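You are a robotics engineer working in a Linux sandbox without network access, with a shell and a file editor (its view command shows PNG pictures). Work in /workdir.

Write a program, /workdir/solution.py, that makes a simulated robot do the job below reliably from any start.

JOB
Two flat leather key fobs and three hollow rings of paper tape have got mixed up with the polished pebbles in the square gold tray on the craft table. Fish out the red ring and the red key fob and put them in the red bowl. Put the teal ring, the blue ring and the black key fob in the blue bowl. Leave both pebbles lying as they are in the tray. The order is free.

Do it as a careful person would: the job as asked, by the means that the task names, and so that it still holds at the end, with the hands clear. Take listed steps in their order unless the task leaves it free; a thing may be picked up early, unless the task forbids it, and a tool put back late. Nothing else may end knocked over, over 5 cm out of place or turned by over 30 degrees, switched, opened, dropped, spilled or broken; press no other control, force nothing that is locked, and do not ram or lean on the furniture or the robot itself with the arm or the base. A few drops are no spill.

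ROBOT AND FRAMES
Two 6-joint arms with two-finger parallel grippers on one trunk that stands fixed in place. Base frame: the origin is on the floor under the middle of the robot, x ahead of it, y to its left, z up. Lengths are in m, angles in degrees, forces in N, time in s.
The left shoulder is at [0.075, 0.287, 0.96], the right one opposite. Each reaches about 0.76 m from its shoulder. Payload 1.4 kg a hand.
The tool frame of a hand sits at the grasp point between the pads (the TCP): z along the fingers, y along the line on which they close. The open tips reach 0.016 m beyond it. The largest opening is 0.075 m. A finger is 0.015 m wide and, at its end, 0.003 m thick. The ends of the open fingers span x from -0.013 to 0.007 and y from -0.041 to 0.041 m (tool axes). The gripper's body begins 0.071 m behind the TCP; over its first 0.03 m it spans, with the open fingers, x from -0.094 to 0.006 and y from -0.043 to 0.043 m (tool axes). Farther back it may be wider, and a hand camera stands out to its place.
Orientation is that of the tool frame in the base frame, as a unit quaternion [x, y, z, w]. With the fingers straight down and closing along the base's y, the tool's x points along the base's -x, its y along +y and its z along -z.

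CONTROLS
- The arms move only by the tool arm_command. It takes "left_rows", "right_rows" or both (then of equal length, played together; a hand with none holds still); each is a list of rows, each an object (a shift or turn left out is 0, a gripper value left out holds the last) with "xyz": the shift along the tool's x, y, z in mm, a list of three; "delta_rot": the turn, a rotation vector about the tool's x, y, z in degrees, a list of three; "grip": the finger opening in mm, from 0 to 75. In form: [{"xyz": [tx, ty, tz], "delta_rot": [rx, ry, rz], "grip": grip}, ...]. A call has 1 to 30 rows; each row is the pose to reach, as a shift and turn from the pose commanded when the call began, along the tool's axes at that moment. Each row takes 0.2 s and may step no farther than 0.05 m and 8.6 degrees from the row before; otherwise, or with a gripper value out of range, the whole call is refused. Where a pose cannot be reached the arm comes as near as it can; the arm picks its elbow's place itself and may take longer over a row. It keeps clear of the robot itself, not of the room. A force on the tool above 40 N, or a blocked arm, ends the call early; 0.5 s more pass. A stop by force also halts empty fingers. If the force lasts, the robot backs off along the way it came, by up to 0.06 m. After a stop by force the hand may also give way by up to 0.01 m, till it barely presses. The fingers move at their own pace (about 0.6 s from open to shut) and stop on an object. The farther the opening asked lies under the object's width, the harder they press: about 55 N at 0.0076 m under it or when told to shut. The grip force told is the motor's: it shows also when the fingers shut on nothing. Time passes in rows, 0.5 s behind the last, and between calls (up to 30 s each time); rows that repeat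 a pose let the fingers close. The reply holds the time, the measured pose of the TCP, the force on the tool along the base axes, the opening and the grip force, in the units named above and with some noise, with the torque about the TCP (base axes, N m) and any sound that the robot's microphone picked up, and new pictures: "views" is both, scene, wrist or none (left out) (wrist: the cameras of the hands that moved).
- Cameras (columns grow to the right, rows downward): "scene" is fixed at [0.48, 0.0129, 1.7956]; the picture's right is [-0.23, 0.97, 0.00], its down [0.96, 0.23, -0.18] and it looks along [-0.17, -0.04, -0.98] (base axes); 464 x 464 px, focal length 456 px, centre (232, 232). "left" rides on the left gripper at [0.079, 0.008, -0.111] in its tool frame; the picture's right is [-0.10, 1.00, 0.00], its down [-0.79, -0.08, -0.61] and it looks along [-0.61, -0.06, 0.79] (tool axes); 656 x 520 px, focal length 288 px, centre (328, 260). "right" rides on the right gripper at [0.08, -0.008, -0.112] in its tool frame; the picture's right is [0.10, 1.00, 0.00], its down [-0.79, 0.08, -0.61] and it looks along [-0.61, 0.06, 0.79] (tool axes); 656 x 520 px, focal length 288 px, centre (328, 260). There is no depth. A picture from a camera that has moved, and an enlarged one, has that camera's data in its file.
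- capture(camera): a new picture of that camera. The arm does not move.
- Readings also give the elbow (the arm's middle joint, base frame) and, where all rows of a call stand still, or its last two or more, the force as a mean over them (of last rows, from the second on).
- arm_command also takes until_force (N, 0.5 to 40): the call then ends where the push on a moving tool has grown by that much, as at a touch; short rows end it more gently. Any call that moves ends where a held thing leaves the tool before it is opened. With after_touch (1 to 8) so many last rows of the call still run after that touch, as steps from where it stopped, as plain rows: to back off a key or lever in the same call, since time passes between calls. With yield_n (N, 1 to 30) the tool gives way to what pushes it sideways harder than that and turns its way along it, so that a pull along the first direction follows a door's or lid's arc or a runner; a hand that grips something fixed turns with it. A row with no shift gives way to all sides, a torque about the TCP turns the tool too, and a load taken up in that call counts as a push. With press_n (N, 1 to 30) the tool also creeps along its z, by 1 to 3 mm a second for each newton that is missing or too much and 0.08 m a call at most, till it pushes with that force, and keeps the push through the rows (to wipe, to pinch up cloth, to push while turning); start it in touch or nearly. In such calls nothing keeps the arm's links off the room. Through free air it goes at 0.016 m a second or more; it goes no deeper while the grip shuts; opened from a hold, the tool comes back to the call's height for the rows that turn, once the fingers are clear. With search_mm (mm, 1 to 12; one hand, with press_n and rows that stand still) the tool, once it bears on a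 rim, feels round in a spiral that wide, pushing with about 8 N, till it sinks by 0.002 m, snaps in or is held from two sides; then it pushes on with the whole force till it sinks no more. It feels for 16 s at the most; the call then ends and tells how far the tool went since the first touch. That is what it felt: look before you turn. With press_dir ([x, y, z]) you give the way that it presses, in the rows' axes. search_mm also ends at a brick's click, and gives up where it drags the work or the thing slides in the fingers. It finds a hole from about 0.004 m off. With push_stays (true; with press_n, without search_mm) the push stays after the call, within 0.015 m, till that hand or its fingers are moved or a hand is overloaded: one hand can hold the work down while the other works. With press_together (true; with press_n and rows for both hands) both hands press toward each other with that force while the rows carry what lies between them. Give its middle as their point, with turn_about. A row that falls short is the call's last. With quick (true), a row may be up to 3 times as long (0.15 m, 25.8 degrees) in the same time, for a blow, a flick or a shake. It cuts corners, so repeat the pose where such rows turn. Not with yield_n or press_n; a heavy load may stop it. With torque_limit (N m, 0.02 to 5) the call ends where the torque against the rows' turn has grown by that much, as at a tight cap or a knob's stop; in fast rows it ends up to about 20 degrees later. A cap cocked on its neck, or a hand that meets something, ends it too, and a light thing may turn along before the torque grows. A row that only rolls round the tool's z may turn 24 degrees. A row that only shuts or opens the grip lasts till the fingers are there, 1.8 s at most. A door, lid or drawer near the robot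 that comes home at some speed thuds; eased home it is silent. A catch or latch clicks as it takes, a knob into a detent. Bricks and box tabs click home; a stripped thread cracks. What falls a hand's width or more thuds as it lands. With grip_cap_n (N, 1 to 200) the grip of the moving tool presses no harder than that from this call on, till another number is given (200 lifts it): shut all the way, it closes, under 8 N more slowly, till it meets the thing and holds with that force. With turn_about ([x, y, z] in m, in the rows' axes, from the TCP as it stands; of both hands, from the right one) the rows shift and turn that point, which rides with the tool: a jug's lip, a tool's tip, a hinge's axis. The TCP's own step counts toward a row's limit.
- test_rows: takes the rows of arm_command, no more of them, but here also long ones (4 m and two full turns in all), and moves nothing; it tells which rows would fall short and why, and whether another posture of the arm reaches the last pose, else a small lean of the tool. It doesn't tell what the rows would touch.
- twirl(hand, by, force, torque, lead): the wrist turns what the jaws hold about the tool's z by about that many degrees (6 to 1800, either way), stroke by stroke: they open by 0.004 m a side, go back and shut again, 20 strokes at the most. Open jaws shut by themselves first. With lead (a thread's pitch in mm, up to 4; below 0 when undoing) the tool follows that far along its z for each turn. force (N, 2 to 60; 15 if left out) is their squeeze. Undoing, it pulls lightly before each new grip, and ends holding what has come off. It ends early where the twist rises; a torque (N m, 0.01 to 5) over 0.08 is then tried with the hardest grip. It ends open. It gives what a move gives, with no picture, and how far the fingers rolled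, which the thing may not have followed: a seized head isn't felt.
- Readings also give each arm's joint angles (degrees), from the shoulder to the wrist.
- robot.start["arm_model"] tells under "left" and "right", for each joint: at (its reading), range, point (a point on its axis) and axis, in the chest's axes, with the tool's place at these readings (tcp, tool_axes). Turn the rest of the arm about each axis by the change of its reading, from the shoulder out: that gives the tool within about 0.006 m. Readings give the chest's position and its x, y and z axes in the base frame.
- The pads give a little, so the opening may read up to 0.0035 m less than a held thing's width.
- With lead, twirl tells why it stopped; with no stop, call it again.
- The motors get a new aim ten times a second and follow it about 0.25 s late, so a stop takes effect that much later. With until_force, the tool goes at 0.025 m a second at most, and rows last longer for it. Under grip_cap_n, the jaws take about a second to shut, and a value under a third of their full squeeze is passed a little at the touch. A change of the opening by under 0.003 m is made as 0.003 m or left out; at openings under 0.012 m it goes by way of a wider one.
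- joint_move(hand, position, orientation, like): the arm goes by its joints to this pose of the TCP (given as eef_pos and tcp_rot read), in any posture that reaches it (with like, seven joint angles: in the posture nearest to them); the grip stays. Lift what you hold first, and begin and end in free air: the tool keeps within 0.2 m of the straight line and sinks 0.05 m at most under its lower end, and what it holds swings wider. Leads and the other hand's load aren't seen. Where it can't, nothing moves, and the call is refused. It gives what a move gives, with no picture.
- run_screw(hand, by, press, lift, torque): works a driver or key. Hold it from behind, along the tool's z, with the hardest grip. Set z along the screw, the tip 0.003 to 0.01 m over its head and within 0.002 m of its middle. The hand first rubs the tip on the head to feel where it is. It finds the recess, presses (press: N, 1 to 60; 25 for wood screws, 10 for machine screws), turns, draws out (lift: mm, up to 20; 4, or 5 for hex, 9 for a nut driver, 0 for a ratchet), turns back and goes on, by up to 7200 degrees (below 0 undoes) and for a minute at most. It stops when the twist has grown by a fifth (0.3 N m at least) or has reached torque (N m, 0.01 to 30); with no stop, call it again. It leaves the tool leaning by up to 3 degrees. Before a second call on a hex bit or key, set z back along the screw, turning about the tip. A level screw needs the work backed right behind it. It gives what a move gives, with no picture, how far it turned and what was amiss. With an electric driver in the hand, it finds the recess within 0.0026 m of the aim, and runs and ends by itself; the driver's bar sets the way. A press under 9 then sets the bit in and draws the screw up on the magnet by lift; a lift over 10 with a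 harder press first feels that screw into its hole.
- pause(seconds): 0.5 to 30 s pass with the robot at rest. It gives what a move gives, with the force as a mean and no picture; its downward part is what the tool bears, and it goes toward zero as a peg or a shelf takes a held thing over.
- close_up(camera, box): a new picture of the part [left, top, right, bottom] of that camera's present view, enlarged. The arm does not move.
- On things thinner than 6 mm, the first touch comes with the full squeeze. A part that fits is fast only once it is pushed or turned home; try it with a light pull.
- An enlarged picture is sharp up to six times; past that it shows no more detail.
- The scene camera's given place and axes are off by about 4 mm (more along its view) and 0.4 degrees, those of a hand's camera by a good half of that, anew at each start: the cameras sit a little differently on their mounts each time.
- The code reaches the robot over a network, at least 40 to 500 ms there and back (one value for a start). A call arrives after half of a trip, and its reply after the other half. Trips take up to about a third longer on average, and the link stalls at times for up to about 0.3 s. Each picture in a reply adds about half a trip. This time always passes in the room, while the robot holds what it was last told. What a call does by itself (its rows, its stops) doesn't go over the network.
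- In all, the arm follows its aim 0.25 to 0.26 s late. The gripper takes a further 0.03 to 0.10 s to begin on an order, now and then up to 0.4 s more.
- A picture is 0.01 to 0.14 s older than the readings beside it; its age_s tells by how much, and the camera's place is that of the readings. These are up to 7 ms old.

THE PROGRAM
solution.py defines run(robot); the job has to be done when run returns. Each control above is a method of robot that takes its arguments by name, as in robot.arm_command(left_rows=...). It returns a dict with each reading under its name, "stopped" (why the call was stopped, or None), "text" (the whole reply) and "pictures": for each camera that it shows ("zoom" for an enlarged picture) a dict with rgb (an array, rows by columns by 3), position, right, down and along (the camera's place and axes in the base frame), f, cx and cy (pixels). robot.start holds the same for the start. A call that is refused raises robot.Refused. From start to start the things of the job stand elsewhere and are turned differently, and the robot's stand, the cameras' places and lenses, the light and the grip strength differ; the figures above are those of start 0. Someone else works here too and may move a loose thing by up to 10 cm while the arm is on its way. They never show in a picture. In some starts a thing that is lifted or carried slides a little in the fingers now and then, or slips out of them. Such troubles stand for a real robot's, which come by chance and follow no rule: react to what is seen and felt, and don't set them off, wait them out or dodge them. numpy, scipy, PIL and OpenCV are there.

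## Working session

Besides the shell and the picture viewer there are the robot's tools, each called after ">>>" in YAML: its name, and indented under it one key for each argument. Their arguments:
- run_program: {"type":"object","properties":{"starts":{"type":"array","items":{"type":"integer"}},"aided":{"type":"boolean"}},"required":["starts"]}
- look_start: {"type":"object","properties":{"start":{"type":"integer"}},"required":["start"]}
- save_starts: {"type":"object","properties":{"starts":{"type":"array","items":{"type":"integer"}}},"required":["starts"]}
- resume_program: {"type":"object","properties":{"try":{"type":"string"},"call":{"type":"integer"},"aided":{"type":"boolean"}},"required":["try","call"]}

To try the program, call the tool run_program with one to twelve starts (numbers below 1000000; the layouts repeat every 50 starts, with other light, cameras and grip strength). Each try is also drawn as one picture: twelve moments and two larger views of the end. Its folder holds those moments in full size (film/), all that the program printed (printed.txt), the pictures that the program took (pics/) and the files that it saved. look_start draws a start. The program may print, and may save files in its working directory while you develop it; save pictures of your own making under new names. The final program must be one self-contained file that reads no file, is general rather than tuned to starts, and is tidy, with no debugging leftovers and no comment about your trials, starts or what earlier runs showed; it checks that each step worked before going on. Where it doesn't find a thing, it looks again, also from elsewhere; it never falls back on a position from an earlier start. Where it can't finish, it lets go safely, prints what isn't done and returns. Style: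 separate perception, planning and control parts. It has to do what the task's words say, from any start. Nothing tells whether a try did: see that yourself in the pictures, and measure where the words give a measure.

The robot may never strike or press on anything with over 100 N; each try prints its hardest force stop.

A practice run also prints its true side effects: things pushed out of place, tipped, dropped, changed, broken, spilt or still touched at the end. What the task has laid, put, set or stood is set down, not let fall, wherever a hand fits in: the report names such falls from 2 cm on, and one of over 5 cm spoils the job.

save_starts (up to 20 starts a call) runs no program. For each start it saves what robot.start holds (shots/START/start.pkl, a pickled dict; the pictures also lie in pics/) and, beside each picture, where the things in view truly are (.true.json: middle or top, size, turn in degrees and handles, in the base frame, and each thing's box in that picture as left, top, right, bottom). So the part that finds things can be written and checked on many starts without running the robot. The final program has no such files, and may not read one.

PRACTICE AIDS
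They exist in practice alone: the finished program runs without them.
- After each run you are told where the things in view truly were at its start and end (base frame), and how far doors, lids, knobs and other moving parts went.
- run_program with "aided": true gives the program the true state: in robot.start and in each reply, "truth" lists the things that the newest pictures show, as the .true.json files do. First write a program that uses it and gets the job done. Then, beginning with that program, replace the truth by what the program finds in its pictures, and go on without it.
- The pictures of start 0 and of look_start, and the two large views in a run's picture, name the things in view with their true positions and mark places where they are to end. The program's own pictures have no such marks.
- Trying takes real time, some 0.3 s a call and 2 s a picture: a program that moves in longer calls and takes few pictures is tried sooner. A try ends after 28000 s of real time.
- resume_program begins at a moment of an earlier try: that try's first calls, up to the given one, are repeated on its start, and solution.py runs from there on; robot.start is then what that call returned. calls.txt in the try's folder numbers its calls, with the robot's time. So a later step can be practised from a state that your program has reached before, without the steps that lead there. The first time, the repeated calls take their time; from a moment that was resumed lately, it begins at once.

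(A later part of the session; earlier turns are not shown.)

```bash
cd /workdir && sed -n 1,420p solution.py
```

```text
"""Sort the tape rings and key fobs out of the gold tray into the red and the blue bowl.

The scene camera surveys the table while the arms are out of its way. Close to a thing, the hand's
camera fits the known outlines to its picture, which tells where the hand truly is. Each thing is
taken, carried low and set down; the next survey checks the result. Lengths are in metres, angles in
radians.
"""
from dataclasses import dataclass, field, replace
from itertools import product

import cv2
import numpy as np
from scipy import ndimage
from scipy.spatial.transform import Rotation

UP = np.array([0.0, 0.0, 1.0])
DEG = np.pi / 180


# ======================================================================================
# Geometry, and the shapes of the things and of the hand
# ======================================================================================

def turn(vector):
    """Rotation matrix (or matrices) of a rotation vector."""
    return Rotation.from_rotvec(vector).as_matrix()


def turn_between(start, end):
    """Rotation vector, in base axes, that takes one orientation to another."""
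    return Rotation.from_matrix(end @ np.swapaxes(start, -1, -2)).as_rotvec()


def angle_between(start, end):
    return np.arccos(np.clip((np.trace(start.T @ end) - 1) / 2, -1, 1))


def unit(vector):
    return vector / np.maximum(np.linalg.norm(vector, axis=-1, keepdims=True), 1e-12)


def heading(angle):
    return np.array([np.cos(angle), np.sin(angle), 0.0])


def apart(a, b):
    """Level distance between two points."""
    return float(np.linalg.norm(a[:2] - b[:2]))


@dataclass(frozen=True, eq=False)
class Pose:
    p: np.ndarray
    R: np.ndarray

    def __matmul__(self, other):
        return Pose(self.place(other.p), self.R @ other.R)

    def place(self, points):
        return np.asarray(points) @ self.R.T + self.p

    def inverse(self):
        return Pose(-self.p @ self.R, self.R.T)

    def shifted(self, shift):
        return Pose(self.p + shift, self.R)

    def nudged(self, step, pivot=None):
        """Shifted by step[:3] and turned by step[3:] about the pivot, all in base axes."""
        pivot = self.p if pivot is None else pivot
        R = turn(step[3:])
        return Pose(pivot + step[:3] + R @ (self.p - pivot), R @ self.R)

    def step_to(self, other):
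        return np.r_[other.p - self.p, turn_between(self.R, other.R)]


def rounded_box(half_x, half_y, radii):
    """Anticlockwise outline of a rectangle with the given corner radii."""
    arcs = []
    for k, (sign, radius) in enumerate(zip(((1, 1), (-1, 1), (-1, -1), (1, -1)), radii)):
        angles = (k + (np.arange(12) + 0.5) / 12) * np.pi / 2
        centre = np.array(sign) * (np.array([half_x, half_y]) - radius)
        arcs.append(centre + radius * np.c_[np.cos(angles), np.sin(angles)])
    return np.vstack(arcs)


def circle(radius):
    return rounded_box(radius, radius, [radius] * 4)


def at_height(outline, *heights):
    return np.vstack([np.c_[outline, np.full(len(outline), z)] for z in heights])


def convex_outline(points):
    """Anticlockwise outline of the points as seen from above."""
    return cv2.convexHull(np.ascontiguousarray(points[:, :2], np.float32))[:, 0].astype(float)


@dataclass(frozen=True, eq=False)
class Shape:
    """A thing's form in its own frame."""
    name: str
    corners: np.ndarray  # their convex hull is its outline; of a bowl or tray, the rim
    core: np.ndarray     # points at which its colour shows from any side
    symmetry: float      # turn about its z after which it looks nearly the same; 0 for round things
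    wall: tuple = ()     # of a hollow thing: its inner and outer half width, its bottom and its top
    flare: float = 0.0   # how much its wall leans outward

    def half_width(self, points):
        """Distance of points from its axis, taken square for a square thing."""
        return np.linalg.norm(points[..., :2], np.inf if self.symmetry else 2, axis=-1)


TABLE_Z = 0.80
WORK_AREA = np.array([0.48, 0.0, TABLE_Z])

FOB_THICKNESS = 0.0035
FOB_OUTLINE = rounded_box(0.030, 0.020, (0.008, 0.016, 0.016, 0.008))
FOB = Shape("key fob", at_height(FOB_OUTLINE, FOB_THICKNESS / 2, -FOB_THICKNESS / 2),
            at_height(np.vstack([0.8 * FOB_OUTLINE, 0.4 * FOB_OUTLINE[::2]]), 0.0), np.pi)

RING_RADIUS, RING_BORE, RING_HEIGHT = 0.0218, 0.0148, 0.016
RING_WAIST = at_height(circle(RING_RADIUS), 0.0)
DOT_SIZE = 0.006
RING = Shape("ring", at_height(circle(RING_RADIUS), RING_HEIGHT / 2, -RING_HEIGHT / 2),
             at_height(circle((RING_RADIUS + RING_BORE) / 2)[::2], 0.006, -0.006), 0.0,
             (RING_BORE, RING_RADIUS, -RING_HEIGHT / 2, RING_HEIGHT / 2))

BOWL_RADIUS = 0.0599
BOWL_FLOOR_Z, BOWL_RIM_Z = TABLE_Z + 0.005, TABLE_Z + 0.0405
BOWL = Shape("bowl", at_height(circle(BOWL_RADIUS), 0.0), at_height(circle(0.9 * BOWL_RADIUS), 0.0), 0.0,
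             (BOWL_RADIUS - 0.003, BOWL_RADIUS, TABLE_Z - BOWL_RIM_Z, 0.0), 0.25)

TRAY_HALF = 0.135
TRAY_FLOOR_Z, TRAY_RIM_Z = TABLE_Z + 0.004, TABLE_Z + 0.045
TRAY_OUTLINE = rounded_box(TRAY_HALF, TRAY_HALF, [0.003] * 4)
TRAY = Shape("tray", at_height(TRAY_OUTLINE, 0.0), at_height(rounded_box(0.115, 0.115, [0.05] * 4), 0.0), np.pi / 2,
             (TRAY_HALF - 0.004, TRAY_HALF, TABLE_Z - TRAY_RIM_Z, 0.0))

PEBBLE_HEIGHT = 0.019


@dataclass(frozen=True, eq=False)
class Thing:
    shape: Shape
    colour: str
    pose: Pose

    @classmethod
    def lying(cls, shape, colour, point, level):
        """Level, over the point, with its lowest corner at this height."""
        return cls(shape, colour, Pose(np.r_[point[:2], level - shape.corners[:, 2].min()], np.eye(3)))

    @property
    def name(self):
        return f"{self.colour} {self.shape.name}"

    @property
    def corners(self):
        return self.pose.place(self.shape.corners)

    @property
    def bottom(self):
        return self.corners[:, 2].min()

    @property
    def tilt(self):
        return np.arccos(min(abs(self.pose.R[2, 2]), 1.0))

    def at(self, pose):
        return replace(self, pose=pose)

    def shifted(self, shift):
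        return self.at(self.pose.shifted(shift))

    def turned(self, R):
        """In another orientation, resting at the same height."""
        thing = self.at(Pose(self.pose.p, R))
        return thing.shifted((self.bottom - thing.bottom) * UP)

    def levelled(self):
        return self.at(Pose(self.pose.p, turn(np.arctan2(self.pose.R[1, 0], self.pose.R[0, 0]) * UP)))

    def hides(self, points, eye):
        """Which of the points its wall hides from the eye, or nearly so."""
        inner, outer, bottom, top = self.shape.wall
        own = self.pose.inverse()
        points, rays = own.place(points)[..., None, :], (own.place(eye) - own.place(points))[..., None, :]
        shares = np.clip((np.linspace(bottom, top, 5) - points[..., 2]) / (rays[..., 2] + 1e-9), 0, 1)
        widths = self.shape.half_width(points + shares[..., None] * rays)
        return (np.ptp(shares, axis=-1) > 0) & (widths.min(-1) < outer + 0.002) & (widths.max(-1) > inner - 0.002)


def in_sight(thing, points, eye, screens):
    """Which of these points of the thing are not hidden from the eye by any other of the screens."""
    hidden = np.zeros(np.broadcast(points, eye).shape[:-1], bool)
    for screen in screens:
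        if screen.name != thing.name:
            hidden |= screen.hides(points, eye)
    return ~hidden


def room_in(vessel, points):
    """Distance of points from the inner wall of a bowl or the tray; negative in the wall and beyond it."""
    local = vessel.pose.inverse().place(points)
    above = local[..., 2]
    inward = vessel.shape.wall[0] + vessel.shape.flare * np.minimum(above, 0) - vessel.shape.half_width(local)
    return np.where(above > 0, np.hypot(np.maximum(inward, 0), above), np.maximum(inward, above))


# A finger in tool axes, level by level from its end: z, least x, greatest x, thickness.
FINGER_LEVELS = np.array([
    (0.016, -0.005, 0.007, 0.003), (0.006, -0.014, 0.007, 0.0045), (-0.004, -0.023, 0.007, 0.0062),
    (-0.014, -0.032, 0.007, 0.009), (-0.024, -0.042, 0.008, 0.012), (-0.035, -0.055, 0.008, 0.017),
    (-0.045, -0.075, 0.010, 0.024), (-0.056, -0.094, 0.010, 0.031)])
FINGER_POINTS = np.array([(x, y, z) for z, back, front, thickness in FINGER_LEVELS
                          for x in np.linspace(back, front, 4) for y in (0.0, thickness)])
# The end of a finger as the hand's camera sees it; y counts from the pad.
FINGER_SILHOUETTE = np.array([(5.7, 6.2, -4.6), (5.9, 2.45, 15.3), (4.95, 0.1, 15.4), (-4.8, 0.0, 15.0),
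                              (-18.7, 0.0, 0.1)]) / 1000
TIP_CORNER = np.array([0.0065, 0.0, 0.016])
CAMERA_CENTRE = np.array([0.085, 0.0, -0.118])
CAMERA_RADIUS = 0.026
FULL_GAP = 0.075


def finger_points(gap, side):
    """Points on the finger at +y (side 1) or -y (side -1), in tool axes, eight for each level."""
    return (FINGER_POINTS + (0, gap / 2, 0)) * (1, side, 1)


# ======================================================================================
# Perception
# ======================================================================================

# How freely a fit may move something: standard deviations of shift (x, y, z) and turn (x, y, z).
FIXED = np.zeros(6)
SURVEYED = np.array([0.0007, 0.0007, 0.0005, 0, 0, 1 * DEG])
RESTING = np.array([0.002, 0.002, 0.002, 2 * DEG, 2 * DEG, 5 * DEG])
SLIDING = np.array([0.01, 0.01, 0.006, 0, 0, 15 * DEG])
ROCKING = np.array([0.01, 0.01, 0.008, 3 * DEG, 3 * DEG, 15 * DEG])
TUMBLED = np.array([0.006, 0.006, 0.008, 12 * DEG, 12 * DEG, 15 * DEG])
FLOATING = np.array([0.02, 0.02, 0.04, 0, 0, 15 * DEG])
IN_THE_FINGERS = np.array([0.003, 0.0006, 0.003, 1 * DEG, 10 * DEG, 1 * DEG])

SEEN = 0.6        # quality from which a thing counts as found
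WELL_SEEN = 0.85  # quality beyond which no better fit is sought
OUTLINE_POINTS = 64
WOOD = np.array([1.0, 0.82, 0.58])  # red, green and blue in neutral light


@dataclass(frozen=True, eq=False)
class View:
    """A picture with its camera."""
    rgb: np.ndarray
    pose: Pose
    focal: float
    centre: np.ndarray
    clear: np.ndarray    # 1 where the picture is of use, 0 where it shows the hand or the like
    screens: tuple = ()  # the things whose walls may hide others

    @classmethod
    def of(cls, picture, gains):
        axes = Rotation.from_matrix(np.column_stack([picture[k] for k in ("right", "down", "along")]))
        rgb = np.asarray(picture["rgb"], np.float32) * gains
        return cls(rgb, Pose(np.array(picture["position"], float), axes.as_matrix()), picture["f"],
                   np.array([picture["cx"], picture["cy"]]) - 0.5, np.ones(rgb.shape[:2], np.float32))

    def at(self, pose):
        return replace(self, pose=pose)

    def behind(self, screens):
        return replace(self, screens=tuple(screens))

    def shows(self, thing, points):
        return in_sight(thing, points, self.pose.p, self.screens)

    def project(self, points):
        local = self.pose.inverse().place(points)
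        return self.centre + self.focal * local[..., :2] / np.maximum(local[..., 2:], 0.01)

    def on_plane(self, pixels, z):
        """Where the rays through these pixels meet the level plane at height z."""
        flat = (np.asarray(pixels, float) - self.centre) / self.focal
        rays = np.concatenate([flat, np.ones_like(flat[..., :1])], -1) @ self.pose.R.T
        return self.pose.p + rays * (z - self.pose.p[2]) / np.minimum(rays[..., 2:], -0.05)

    def scale(self, point):
        """Pixels per metre at that point."""
        return self.focal / max(self.pose.inverse().place(point)[2], 0.05)

    def covered_by(self, points, grow=0):
        """Mask of the convex hull of these points, grown by so many pixels."""
        mask = np.zeros(self.clear.shape, np.uint8)
        pixels = np.round(np.clip(self.project(points), -9000, 9000)).astype(np.int32)
        return grown(cv2.fillConvexPoly(mask, cv2.convexHull(pixels), 1), grow)

    def without(self, *bodies, grow=5):
        clear = self.clear.copy()
        for points in bodies:
            clear[self.covered_by(points, grow)] = 0
        return replace(self, clear=clear)

    def rest_on(self, thing, level):
        """The thing moved along the line of sight till its lowest corner is at this height."""
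        z = thing.pose.p[2] + level - thing.bottom
        return thing.at(Pose(self.on_plane(self.project(thing.pose.p), z), thing.pose.R))


def grown(mask, pixels):
    width = 2 * int(round(pixels)) + 1
    return cv2.dilate(mask.astype(np.uint8), cv2.getStructuringElement(cv2.MORPH_ELLIPSE, (width, width))) > 0


def sample(image, pixels):
    """Values of the image at rows of pixel positions; 0 outside it."""
    pixels = pixels.astype(np.float32)
    return cv2.remap(image, pixels[..., 0], pixels[..., 1], cv2.INTER_LINEAR)


# ---- colours and edges

def white_balance(picture):
    """Gains that take a camera's colour cast out, from a picture that shows mostly the wooden table and floor."""
    pixels = cv2.GaussianBlur(np.asarray(picture["rgb"], np.float32), (0, 0), 1.5).reshape(-1, 3) + 1
    r, g, b = pixels.T
    wood = pixels[(1.1 * b < g) & (g < 1.8 * b) & (0.9 * g < r) & (r < 1.6 * g) & (70 < r) & (r < 245)]
    gains = WOOD / np.median(wood / wood[:, :1], axis=0) if len(wood) > 0.2 * len(pixels) else np.ones(3)
    return (gains / gains.mean()).astype(np.float32)


def colour_mask(view, colour):
    r, g, b = cv2.GaussianBlur(view.rgb, (0, 0), 0.7).transpose(2, 0, 1) + 1
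    if colour == "red":
        return (r > 1.9 * g) & (r > 1.9 * b)
    if colour == "blue":
        return (b > 1.2 * g) & (b > 1.3 * r)
    if colour == "teal":
        return (g > 1.3 * r) & (b > 1.15 * r) & (b < 1.2 * g)
    if colour == "black":
        most, least = np.maximum(np.maximum(r, g), b), np.minimum(np.minimum(r, g), b)
        return (most < 0.55 * np.quantile(r, 0.75)) & (most < 1.5 * least + 8)
    yellowish = g > 0.855 * r  # gold is yellower and brighter than the table, and white where it glares
    return yellowish & (g > np.median(g[~yellowish])) & (g > 0.85 * b)


def contrast_image(view, shape):
    """A first channel that counts where it rises from a thing to its background, and others that count either way."""
    r, g, b = view.rgb.transpose(2, 0, 1)
    if shape is TRAY:
        return np.dstack([b + r - 2 * g, 0 * r])
    if shape is BOWL:  # the table and its mirror image in the glaze are yellower than the rim
        return np.dstack([2 * (g - b), 0 * r])
    return np.dstack([np.minimum(r, g), 0.6 * view.rgb])


def dots_image(view, thing):
    """Near 1 along a row of white dots, such as the tape has round a ring's outer wall."""
    size = DOT_SIZE * view.scale(thing.pose.p)
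    width = 2 * int(0.6 * size) + 1
    dots = cv2.morphologyEx(view.rgb.min(2), cv2.MORPH_TOPHAT, np.ones((width, width), np.uint8)) > 60
    return np.minimum(2.5 * cv2.GaussianBlur(dots.astype(np.float32), (0, 0), 0.4 * size), 1)


def feature_image(view, thing):
    """Four channels: the thing's colour, the cosine and sine of twice the angle of edges, and white dots."""
    smooth = cv2.GaussianBlur(contrast_image(view, thing.shape), (0, 0), 1.2)
    dx, dy = (cv2.Sobel(smooth, -1, *order) / 8 for order in ((1, 0), (0, 1)))
    xx, yy, xy = (dx * dx).sum(2), (dy * dy).sum(2), (dx * dy).sum(2)
    strength = xx + yy + 3.5 ** 2
    image = np.dstack([colour_mask(view, thing.colour), (xx - yy) / strength, 2 * xy / strength,
                       dots_image(view, thing) if thing.shape is RING else 0 * xy])
    return cv2.GaussianBlur((image * view.clear[..., None]).astype(np.float32), (0, 0), 1.0)


def edge_features(normals):
    """What the middle two channels of a feature image hold on edges with these normals."""
    nx, ny = normals.T
    return np.c_[nx * nx - ny * ny, 2 * nx * ny]


def find_edges(view, image, pixels, normals, reach):
    """A steep, near edge of a contrast image along each normal. Gives (offset in pixels, edge found, spot is clear)."""
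    steps = np.arange(-reach - 2, reach + 2.1, 0.5)
    spots = pixels[:, None] + steps[None, :, None] * normals[:, None]
    clear = sample(view.clear, spots)
    slopes = ndimage.gaussian_filter1d(sample(image, spots), 1.5, axis=1, order=1)
    slope = np.maximum(slopes[..., 0], 0) + np.linalg.norm(slopes[..., 1:], axis=2)
    slope[ndimage.minimum_filter1d(clear, 7, axis=1) < 0.99] = 0
    peaks = np.where(slope == ndimage.maximum_filter1d(slope, 3, axis=1), slope, 0) / (1 + (steps / reach) ** 2 * 3)
    peak = peaks[:, 4:-4].argmax(1) + 4
    before, top, after = (slope[np.arange(len(peak)), peak + k] for k in (-1, 0, 1))
    usable = clear[:, len(steps) // 2] > 0.99
    found = usable & (top > 2) & (top >= before) & (top >= after)
    offset = steps[peak] + 0.25 * np.clip((before - after) / np.minimum(before - 2 * top + after, -1e-6), -2, 2)
    return offset, found, usable


# ---- fitting known shapes

def outline_of(view, thing, corners, count):
    """Evenly spread points round these corners of the thing as seen, and their outward normals in the picture."""
    pixels = view.project(thing.pose.place(corners))
    starts = cv2.convexHull(pixels.astype(np.float32), returnPoints=False).ravel()
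    ends = np.roll(starts, -1)
    sides = pixels[ends] - pixels[starts]
    lengths = np.linalg.norm(sides, axis=1)
    bounds = np.r_[0, np.cumsum(lengths)]
    along = (np.arange(count) + 0.5) / count * bounds[-1]
    side = np.clip(np.searchsorted(bounds, along) - 1, 0, len(starts) - 1)
    share = ((along - bounds[side]) / np.maximum(lengths[side], 1e-9))[:, None]
    points = corners[starts[side]] * (1 - share) + corners[ends[side]] * share
    return thing.pose.place(points), unit(np.c_[sides[side, 1], -sides[side, 0]])


def model_edges(view, thing, with_face=True):
    """Points on the edges that the thing shows, outline first, and their normals in the picture."""
    points, normals = outline_of(view, thing, thing.shape.corners, OUTLINE_POINTS)
```

```bash
cd /workdir && sed -n 420,860p solution.py
```

```text
    points, normals = outline_of(view, thing, thing.shape.corners, OUTLINE_POINTS)
    facing = thing.pose.R[:, 2] @ unit(view.pose.p - thing.pose.p)
    if thing.shape is RING and with_face and abs(facing) > 0.3:
        for radius, outward in ((RING_RADIUS, 1), (RING_BORE, -1)):
            face = outline_of(view, thing, at_height(circle(radius), np.sign(facing) * RING_HEIGHT / 2), 40)
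            points, normals = np.vstack([points, face[0]]), np.vstack([normals, outward * face[1]])
    return points, normals


def dots_in_view(view, thing):
    """Pixels along a ring's row of dots, and weights (1 at most in all) for how squarely they face the camera."""
    waist = thing.pose.place(RING_WAIST)
    facing = unit(waist - thing.pose.p) @ unit(view.pose.p - thing.pose.p)
    shown = view.shows(thing, waist) & (facing > 0.4) & (thing.shape is RING)
    return view.project(waist), shown * facing * np.pi / len(waist)


def normal_gradient(view, points, normals):
    """How many pixels each point travels along its normal per metre of shift in the room."""
    local = view.pose.inverse().place(points)
    depth = np.maximum(local[:, 2:], 0.01)
    inward = -(normals * local[:, :2]).sum(1, keepdims=True) / depth
    return (view.focal / depth * np.c_[normals, inward]) @ view.pose.R.T


def robust_step(jacobian, misfit, state, tolerance):
    """Change of the state, counted in standard deviations of its prior, that best explains the misfit."""
    step = np.zeros(len(state))
    for _ in range(6):
        weights = 2 / (1 + ((misfit - jacobian @ step) / tolerance) ** 2)
        weighted = jacobian.T * weights
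        step = np.linalg.solve(weighted @ jacobian + np.eye(len(state)), weighted @ misfit - state)
    return step


@dataclass
class Fit:
    view: View
    things: list
    support: list  # for each thing, the share of its edges in sight that the picture shows
    sight: list    # for each thing, the share of its edges that is in sight


def fit_outlines(view, things, freedoms, camera_freedom=FIXED, pivot=None, reaches=(8, 5, 4, 3, 3), aligned=0,
                 first_guess=FIXED):
    """Move the things and the camera, each within its freedom, till their edges lie on those of the picture.

    Edges are sought within each of the reaches (pixels) in turn, for the first `aligned` things only close by.
    The camera starts from the first guess, which counts in units of its freedom.
    """
    pivot = view.pose.p if pivot is None else pivot
    images = [contrast_image(view, thing.shape) for thing in things]
    spread = np.concatenate([camera_freedom, *freedoms, [0.3]])  # the last is a common offset of all edges
    state = np.r_[first_guess, np.zeros(len(spread) - 6)]
    fit = Fit(view.at(view.pose.nudged(first_guess * camera_freedom, pivot)), things, [], [])
    for widest in reaches:
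        blocks, misfits, fit.support, fit.sight = [], [], [], []
        for k, (thing, image) in enumerate(zip(fit.things, images)):
            reach = min(widest, 4) if k < aligned else widest
            points, normals = model_edges(fit.view, thing, with_face=reach <= 4)
            offset, found, clear = find_edges(fit.view, image, fit.view.project(points), normals, reach)
            shown = clear & fit.view.shows(thing, points)
            found &= shown
            offset -= state[-1] * spread[-1]
            gradient = normal_gradient(fit.view, points, normals)
            block = np.zeros((len(points), len(spread)))
            block[:, :6] = -np.c_[gradient, np.cross(points - pivot, gradient)]
            block[:, 6 * k + 6:6 * k + 12] = np.c_[gradient, np.cross(points - thing.pose.p, gradient)]
            block[:, -1] = 1
            blocks.append(block[found] * spread)
            misfits.append(offset[found])
            fit.support.append((found & (np.abs(offset) < 1.5)).sum() / max(shown.sum(), 0.4 * len(points)))
            fit.sight.append(shown.mean())
        state += robust_step(np.vstack(blocks), np.concatenate(misfits), state, max(0.5, widest / 5))
        steps = (state * spread)[:-1].reshape(-1, 6)
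        fit.view = view.at(view.pose.nudged(steps[0], pivot))
        fit.things = [thing.at(thing.pose.nudged(step)) for thing, step in zip(things, steps[1:])]
    return fit


# ---- searching

def best_match(view, thing, features, around, radius):
    """Slide the thing over the picture within a radius of a point. Gives (score, the thing where it fits best)."""
    region = view.covered_by(around + at_height(circle(radius), 0.0))
    if not region.any():
        return -1.0, thing
    points, normals = model_edges(view, thing)
    inside, middle = thing.pose.place(thing.shape.core), view.project(thing.pose.p)
    edge, core = view.project(points) - middle, view.project(inside) - middle
    beyond = (edge + normals * max(0.004 * view.scale(thing.pose.p), 2))[:OUTLINE_POINTS]
    dots, dot_weights = dots_in_view(view, thing)
    half = int(np.abs(np.vstack([beyond, edge, core, dots - middle])).max()) + 2
    if half > 400:
        return -1.0, thing
    edge_weights, core_weights = (shown / max(shown.sum(), len(shown) / 2)
                                  for shown in (view.shows(thing, points), view.shows(thing, inside)))
    cosines, sines = edge_weights * edge_features(normals).T
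    template = np.zeros((2 * half + 1, 2 * half + 1, 4), np.float32)
    for channel, spots, weights in ((0, core, core_weights), (0, beyond, -0.5 / len(beyond)), (1, edge, cosines),
                                    (2, edge, sines), (3, dots - middle, 0.65 * dot_weights)):
        columns, rows = np.round(spots + half).astype(int).T
        np.add.at(template, (rows, columns, channel), weights)
    left, top, width, height = cv2.boundingRect(region.astype(np.uint8))
    padded = cv2.copyMakeBorder(features, half, half, half, half, cv2.BORDER_CONSTANT)
    score = cv2.matchTemplate(padded[top:top + height + 2 * half, left:left + width + 2 * half], template, cv2.TM_CCORR)
    score[~region[top:top + height, left:left + width]] = -1
    row, column = np.unravel_index(score.argmax(), score.shape)
    place = view.on_plane((left + column, top + row), thing.pose.p[2])
    return float(score[row, column]), thing.at(Pose(place, thing.pose.R))


def level_orientations(shape):
    return [turn(yaw * UP) for yaw in np.arange(0, max(shape.symmetry, 0.01), 15 * DEG)]


def tilted_orientations(shape):
    """Orientations from level to steep; `tilts` holds for each tilt the step between its directions."""
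    tilts = {0: 360, 20: 30, 40: 30, 60: 15, 75: 15, 88: 15} if shape is RING else {0: 360, 25: 60, 45: 60, 65: 60}
    return [turn(tilt * DEG * heading(direction * DEG)) @ spin for tilt, step in tilts.items()
            for direction in range(0, 360, step) for spin in level_orientations(shape)]


def refine(view, thing, features, freedom):
    """Fit a roughly placed thing to the picture, a fob either way round. Gives (quality up to about 1, thing)."""
    widest = max(4, round({TRAY: 0.03, BOWL: 0.012}.get(thing.shape, 0.004) * view.scale(thing.pose.p)))
    reaches = (widest, max(4, widest // 2)) if thing.tilt > 30 * DEG else (widest,)
    guesses = [thing, thing.turned(thing.pose.R @ turn(np.pi * UP))] if thing.shape is FOB else [thing]
    fits = [fit_outlines(view, [guess], [freedom], reaches=(reach, reach, max(4, reach // 2), 4, 3, 3))
            for guess, reach in product(guesses, reaches)]
    fit = max(fits, key=lambda option: option.support[0])
    inside = fit.things[0].pose.place(thing.shape.core)
    core, shown = view.project(inside)[None], view.shows(thing, inside)
    coloured = sample(features, core)[0, :, 0] @ shown / max(sample(view.clear, core)[0] @ shown, 0.2 * len(inside))
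    dots, dot_weights = dots_in_view(view, fit.things[0])
    dotted = (sample(features, dots[None])[0, :, 3] - 0.5 * sample(view.clear, dots[None])[0]) @ dot_weights
    return min(fit.support[0], 1.3 * coloured) + 0.25 * dotted, fit.things[0]


def find(view, guess, radius, orientations=None, freedom=SLIDING):
    """Search within a radius of the guess for a thing that rests about as high, level unless told otherwise.

    Gives (quality, thing).
    """
    orientations = orientations or level_orientations(guess.shape)
    features = feature_image(view, guess)
    matches = [best_match(view, guess.turned(R), features, guess.pose.p, radius) for R in orientations]
    matches.sort(key=lambda match: -match[0])
    fits = [refine(view, best_match(view, thing, features, thing.pose.p, 0.012)[1], features, freedom)
            for _, thing in matches[:2 if len(matches) < 20 else 8]]
    return max(fits, key=lambda fit: fit[0])


def find_anyhow(view, guess, radius):
    """Like find, for a thing that may lie tilted."""
    level = find(view, guess, radius, freedom=ROCKING)
    if level[0] > WELL_SEEN:
        return level
    tilted = find(view, guess, radius, tilted_orientations(guess.shape), TUMBLED)
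    return tilted if tilted[0] > level[0] + 0.05 else level


def find_bowl(view, bowl, radius):
    """Like find, for a bowl seen from a camera whose height may be off."""
    best = (-1.0, bowl)
    for height in (0.0, -0.012, 0.012):
        best = max(best, find(view, bowl.shifted(height * UP), radius, freedom=ROCKING), key=lambda option: option[0])
        if best[0] > WELL_SEEN:
            break
    return best


def recognise(view, item, radius, earlier_view):
    """Find a known item from a camera whose place may be off by the radius. Gives (quality, the item as seen).

    It is taken to lie in another way than was thought only where the earlier view of it allows that too.
    """
    _, rough = best_match(view, item, feature_image(view, item), item.pose.p, radius)
    view = view.behind(screen.shifted(rough.pose.p - item.pose.p) for screen in view.screens)
    best = (-1.0, item)
    for height in (0.0, -0.009, 0.009, 0.018):
        sighting = find(view, view.rest_on(rough, rough.bottom + height), 0.012, [item.pose.R],
                        TUMBLED if item.tilt > 1 * DEG else ROCKING)
        best = max(best, sighting, key=lambda option: option[0])
        if best[0] > WELL_SEEN:
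            return best
    quality, tumbled = find(view, item, radius, tilted_orientations(item.shape), TUMBLED)
    quality = min(quality, find(earlier_view, item, 0.012, [tumbled.pose.R], ROCKING)[0])
    return (quality, tumbled) if quality > best[0] + 0.05 else best


def find_pebbles(view, tray, known):
    """Outlines of whatever lies in the tray that is neither golden nor one of the known things."""
    r, g, b = cv2.GaussianBlur(view.rgb, (0, 0), 1.0).transpose(2, 0, 1)
    scale = view.scale(tray.pose.p)
    corners = tray.pose.place(at_height(0.88 * TRAY_OUTLINE, TRAY_FLOOR_Z - TRAY_RIM_Z))
    floor = view.covered_by(corners) & (view.clear > 0)
    if not floor.any():
        return []
    mask = floor & (g < 0.8 * np.quantile(g[floor], 0.6)) & (b > 0.62 * r)
    for thing in known:
        mask &= ~view.covered_by(thing.corners, 0.002 * scale)
    labels, count = ndimage.label(grown(mask, 0.003 * scale))
    pebbles = []
    for label in range(1, count + 1):
        rows, columns = np.nonzero(mask & (labels == label))
        if len(rows) > 1e-4 * scale ** 2:
            pebbles.append(convex_outline(view.on_plane(np.c_[columns, rows], TRAY_FLOOR_Z + PEBBLE_HEIGHT / 2)))
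    return pebbles


# ---- the hand's camera

def calibrate_mount(view, gap):
    """Pose of a hand's camera in the tool frame, from the fingertips in its picture. Gives (quality, pose)."""
    points, tangents = [], []
    for side in (1, -1):
        line = (FINGER_SILHOUETTE + (0, gap / 2, 0)) * (1, side, 1)
        for start, end, count in zip(line, line[1:], (8, 3, 5, 8)):
            points += [start + (end - start) * k / (count + 1) for k in range(1, count + 1)]
            tangents += [side * unit(start - end)] * count
    points, tangents = np.array(points), np.array(tangents)
    image, spread, state, shifted = contrast_image(view, None), 0.004, np.zeros(3), view
    for reach in (14, 10, 6, 3, 3):
        pixels = shifted.project(points)
        along = shifted.project(points + 1e-4 * tangents) - pixels
        normals = unit(np.c_[along[:, 1], -along[:, 0]])
        offset, found, _ = find_edges(shifted, image, pixels, normals, reach)
        jacobian = -spread * normal_gradient(shifted, points, normals)
        state += robust_step(jacobian[found], offset[found], state, max(0.5, reach / 4))
        shifted = view.at(view.pose.shifted(spread * state))
    return np.mean(found & (np.abs(offset) < 0.8)), shifted.pose


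def track_load(view, load):
    """The load as it sits in the fingers now, in which it may have slid and turned. All is in the tool frame."""
    fit = fit_outlines(view, [load], [IN_THE_FINGERS], reaches=(4, 3, 3))
    options = [(SEEN, load), (fit.support[0], fit.things[0])]
    if fit.support[0] < WELL_SEEN:
        features, matches = feature_image(view, load), []
        slides = np.array(list(product(range(-5, 13), [0], range(-5, 17)))) / 1000
        for angle in np.arange(-36, 37, 6) * DEG:
            guess = load.at(load.pose.nudged(np.array([0, 0, 0, 0, angle, 0])))
            points, normals = model_edges(view, guess)
            seen = sample(features, view.project(points + slides[:, None]))[..., 1:3]
            doubts = np.linalg.norm(slides, axis=1) / 0.07 + abs(angle) / (200 * DEG)
            scores = (seen * edge_features(normals)).sum(2).mean(1) - doubts / 2
            matches.append((scores.max(), doubts[scores.argmax()], guess.shifted(slides[scores.argmax()])))
        for _, doubt, guess in sorted(matches, key=lambda match: -match[0])[:4]:
            fit = fit_outlines(view, [guess], [IN_THE_FINGERS], reaches=(4, 3, 3))
            options.append((fit.support[0] - doubt, fit.things[0]))
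    return max(options, key=lambda option: option[0])[1]


def locate_camera(view, expected, seen, landmarks, freedom, camera_freedom):
    """Move a hand's camera so that a thing seen in its picture is where it is expected, and the landmarks too."""
    view = view.at(view.pose.shifted(expected.pose.p - seen.pose.p))
    things, freedoms, fits = [expected, *landmarks], [freedom] + [SURVEYED] * len(landmarks), []
    for guess in np.vstack([np.zeros(3), np.eye(3), -np.eye(3)]):
        fits.append(fit_outlines(view, things, freedoms, camera_freedom, expected.pose.p, (16, 12, 8, 5, 4, 3, 3),
                                 aligned=1, first_guess=np.r_[0, 0, 0, guess]))
        if all(support > WELL_SEEN or sight < 0.5 for support, sight in zip(fits[-1].support, fits[-1].sight)):
            break
    return max(fits, key=lambda fit: 2 * fit.support[0] + sum(fit.support[1:]))


# ---- the scene camera

@dataclass
class Scene:
    tray: Thing = None
    bowls: dict = field(default_factory=dict)    # by colour
    items: dict = field(default_factory=dict)    # by name
    views: dict = field(default_factory=dict)    # by name, the picture in which each item was found
    pebbles: list = field(default_factory=list)  # outlines

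    @property
    def vessels(self):
        return [*self.bowls.values(), self.tray]

    def vessel_at(self, point):
        """The vessel that the point is in or above, or None."""
        for vessel in self.vessels:
            if room_in(vessel, np.r_[point[:2], vessel.pose.p[2] - 0.001]) > 0:
                return vessel
        return None

    def floor_at(self, point):
        vessel = self.vessel_at(point)
        return TABLE_Z if vessel is None else TRAY_FLOOR_Z if vessel is self.tray else BOWL_FLOOR_Z

    def rim_under(self, item):
        """Height of the highest rim that the item covers as seen from above, or None."""
        rims = []
        for vessel in self.vessels:
            widths = vessel.shape.half_width(vessel.pose.inverse().place(item.corners))
            if widths.min() < vessel.shape.wall[1] and widths.max() > vessel.shape.wall[0]:
                rims.append(vessel.pose.p[2])
        return max(rims, default=None)

    def level_under(self, item):
        """Height of the floor or the rim on which the item rests."""
        rim = self.rim_under(item)
        return rim if rim and item.pose.p[2] > rim - 0.008 else self.floor_at(item.pose.p)

    def bowl_of(self, item):
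        """The bowl in which the item lies, or None."""
        return self.vessel_at(item.pose.p) if self.level_under(item) == BOWL_FLOOR_Z else None

    def settle(self, item, view):
        """An item of that view where it rests: on a floor or, if it looks large enough for that, up on a rim."""
        low = view.rest_on(item, self.floor_at(view.rest_on(item, TRAY_FLOOR_Z).pose.p))
        rim = self.rim_under(view.rest_on(item, BOWL_RIM_Z))
        if rim and fit_outlines(view, [low], [FLOATING], reaches=(6, 5, 4, 3, 3)).things[0].bottom > low.bottom + 0.022:
            return view.rest_on(item, rim + item.bottom - item.levelled().bottom)
        return low

    @property
    def screens(self):
        return [thing for thing in (*self.vessels, *self.items.values()) if thing.shape.wall]

    def others(self, item):
        return [thing for thing in self.items.values() if thing.name != item.name]

    def landmarks(self, item):
        """Things near the item whose places are known well."""
        level = [thing for thing in self.others(item) if thing.tilt < 1 * DEG and not self.bowl_of(thing)]
        return [thing for thing in [*level, *self.bowls.values()] if apart(thing.pose.p, item.pose.p) < 0.15]

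    def shift_bowl(self, bowl, shift):
        """Take note that a bowl has been moved with what lies in it."""
        for thing in list(self.items.values()):
            if self.vessel_at(thing.pose.p) is bowl:
                self.items[thing.name] = thing.shifted(shift)
        self.bowls[bowl.colour] = bowl.shifted(shift)


class Surveyor:
    """Finds the tray, the bowls and the things with the scene camera."""

    def __init__(self, robot):
        self.robot = robot
        self.gains = white_balance(robot.start["pictures"]["scene"])
        self.at_start = self.overview = View.of(robot.start["pictures"]["scene"], self.gains)
        self.close_ups = []

    def capture(self):
        self.overview = View.of(self.robot.capture(camera="scene")["pictures"]["scene"], self.gains)
        self.close_ups = []

    def close_up(self, point, half_width=0.085):
        """An enlarged picture of the surroundings of the point; one taken since the last capture serves again."""
        for width, middle, view in self.close_ups:
            if width == half_width and apart(middle, point) < 0.02:
                return view
        size = np.array(self.overview.clear.shape[::-1])
        half = min(half_width * self.overview.scale(point), size.min() / 2)
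        middle = np.clip(self.overview.project(point), half, size - half)
        box = [int(edge) for edge in np.r_[middle - half, middle + half]]
        view = View.of(self.robot.close_up(camera="scene", box=box)["pictures"]["zoom"], self.gains)
        self.close_ups.append((half_width, point, view))
        return view

    def find_vessel(self, shape, colour):
        """A bowl or the tray, or None."""
        rim, half_width = (BOWL_RIM_Z, 0.085) if shape is BOWL else (TRAY_RIM_Z, 0.19)
        guesses = [Thing.lying(shape, colour, WORK_AREA + (0, y, 0), rim) for y in (-0.3, 0.0, 0.3)]
        quality, vessel = max((find(self.overview, guess, 0.3) for guess in guesses), key=lambda option: option[0])
        if quality < SEEN / 2:
            return None
        vessel = self.overview.rest_on(vessel, rim)
        view = self.close_up(vessel.pose.p, half_width)
        closer_quality, closer = find(view, vessel, 0.02, [vessel.pose.R])
        return view.rest_on(closer, rim) if closer_quality > SEEN else vessel if quality > SEEN else None

    def patches(self, scene, colour, masked):
        """Where the overview shows the colour in the tray, or on the table where it was not at the start."""
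        view = self.overview.without(*masked, grow=1)
        area = view.covered_by(np.r_[scene.tray.pose.p[:2], TABLE_Z] + at_height(rounded_box(0.2, 0.55, [0] * 4), 0.0))
        fresh = area & ~grown(colour_mask(self.at_start, colour), 2) | view.covered_by(scene.tray.corners)
        mask = colour_mask(view, colour) & fresh & (view.clear > 0)
        labels, count = ndimage.label(grown(mask, 2))
        spots = sorted((np.argwhere(mask & (labels == label + 1))[:, ::-1] for label in range(count)), key=len)[::-1]
        return [view.on_plane(pixels.mean(0), TABLE_Z + 0.015) for pixels in spots[:4] if len(pixels) > 20]

    def places(self, scene, colour, tilted):
        """Where to seek a thing of this colour: (view, middle, radius, the bowl that it would lie in)."""
        alike = [item.corners for item in scene.items.values() if item.colour == colour]
        masked = alike + [np.vstack([bowl.corners, bowl.pose.place(at_height(circle(0.049), TABLE_Z - BOWL_RIM_Z))])
                          for bowl in scene.bowls.values()]
        if not tilted:
            yield self.close_up(scene.tray.pose.p, 0.19).without(*masked, grow=2), scene.tray.pose.p, 0.17, None
        for bowl in scene.bowls.values():
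            yield self.close_up(bowl.pose.p).without(*alike, grow=2), bowl.pose.p, 0.04, bowl
        for point in self.patches(scene, colour, masked):
            yield self.close_up(point).without(*masked, grow=2).behind([scene.tray]), point, 0.03, None

    def sightings(self, scene, shape, colour, tilted):
        """What looks most like the ring or fob in each place: (quality, thing, view)."""
        for view, middle, radius, bowl in self.places(scene, colour, tilted):
            guess = Thing.lying(shape, colour, middle, scene.floor_at(middle))
            quality, item = (find(view, guess, radius, tilted_orientations(shape), TUMBLED) if tilted
                             else find(view, guess, radius))
            item = scene.settle(item, view)
            if bowl is None or room_in(bowl, item.corners).min() > -0.005:
                yield quality - 0.05 * tilted, item, view

    def find_item(self, scene, shape, colour, covered):
        """The first good sighting, level or else tilted, or the best one; its quality is 0 if there is none."""
        best = (0.0, None, None)
        for tilted in (False, True):
            for sighting in self.sightings(scene, shape, colour, tilted):
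                best = max(best, sighting, key=lambda option: option[0])
                if best[0] > WELL_SEEN:
                    return best
            if covered and (shape is FOB or best[0] > SEEN):
                break
        return best

    def survey(self, wanted, covered, before):
        """The scene with the wanted things (shape, colour) that are in sight.

        The things named in `covered` may lie under others, and are sought briefly. A vessel that cannot be
        seen now is taken to stand as in the scene before.
        """
        self.capture()
        scene = Scene(self.find_vessel(TRAY, "gold") or before.tray)
        if scene.tray is None:
            return scene
        for colour in ("red", "blue"):
            bowl = self.find_vessel(BOWL, colour) or before.bowls.get(colour)
            if bowl:
                scene.bowls[colour] = bowl
        for shape, colour in sorted(wanted, key=lambda kind: kind[0] is FOB):
            name = f"{colour} {shape.name}"
            quality, item, view = self.find_item(scene, shape, colour, name in covered)
            if quality > WELL_SEEN or quality > SEEN and (name not in covered or scene.bowl_of(item)):
                scene.items[name], scene.views[name] = item, view
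        scene.pebbles = find_pebbles(self.close_up(scene.tray.pose.p, 0.19), scene.tray, scene.items.values())
        return scene
```

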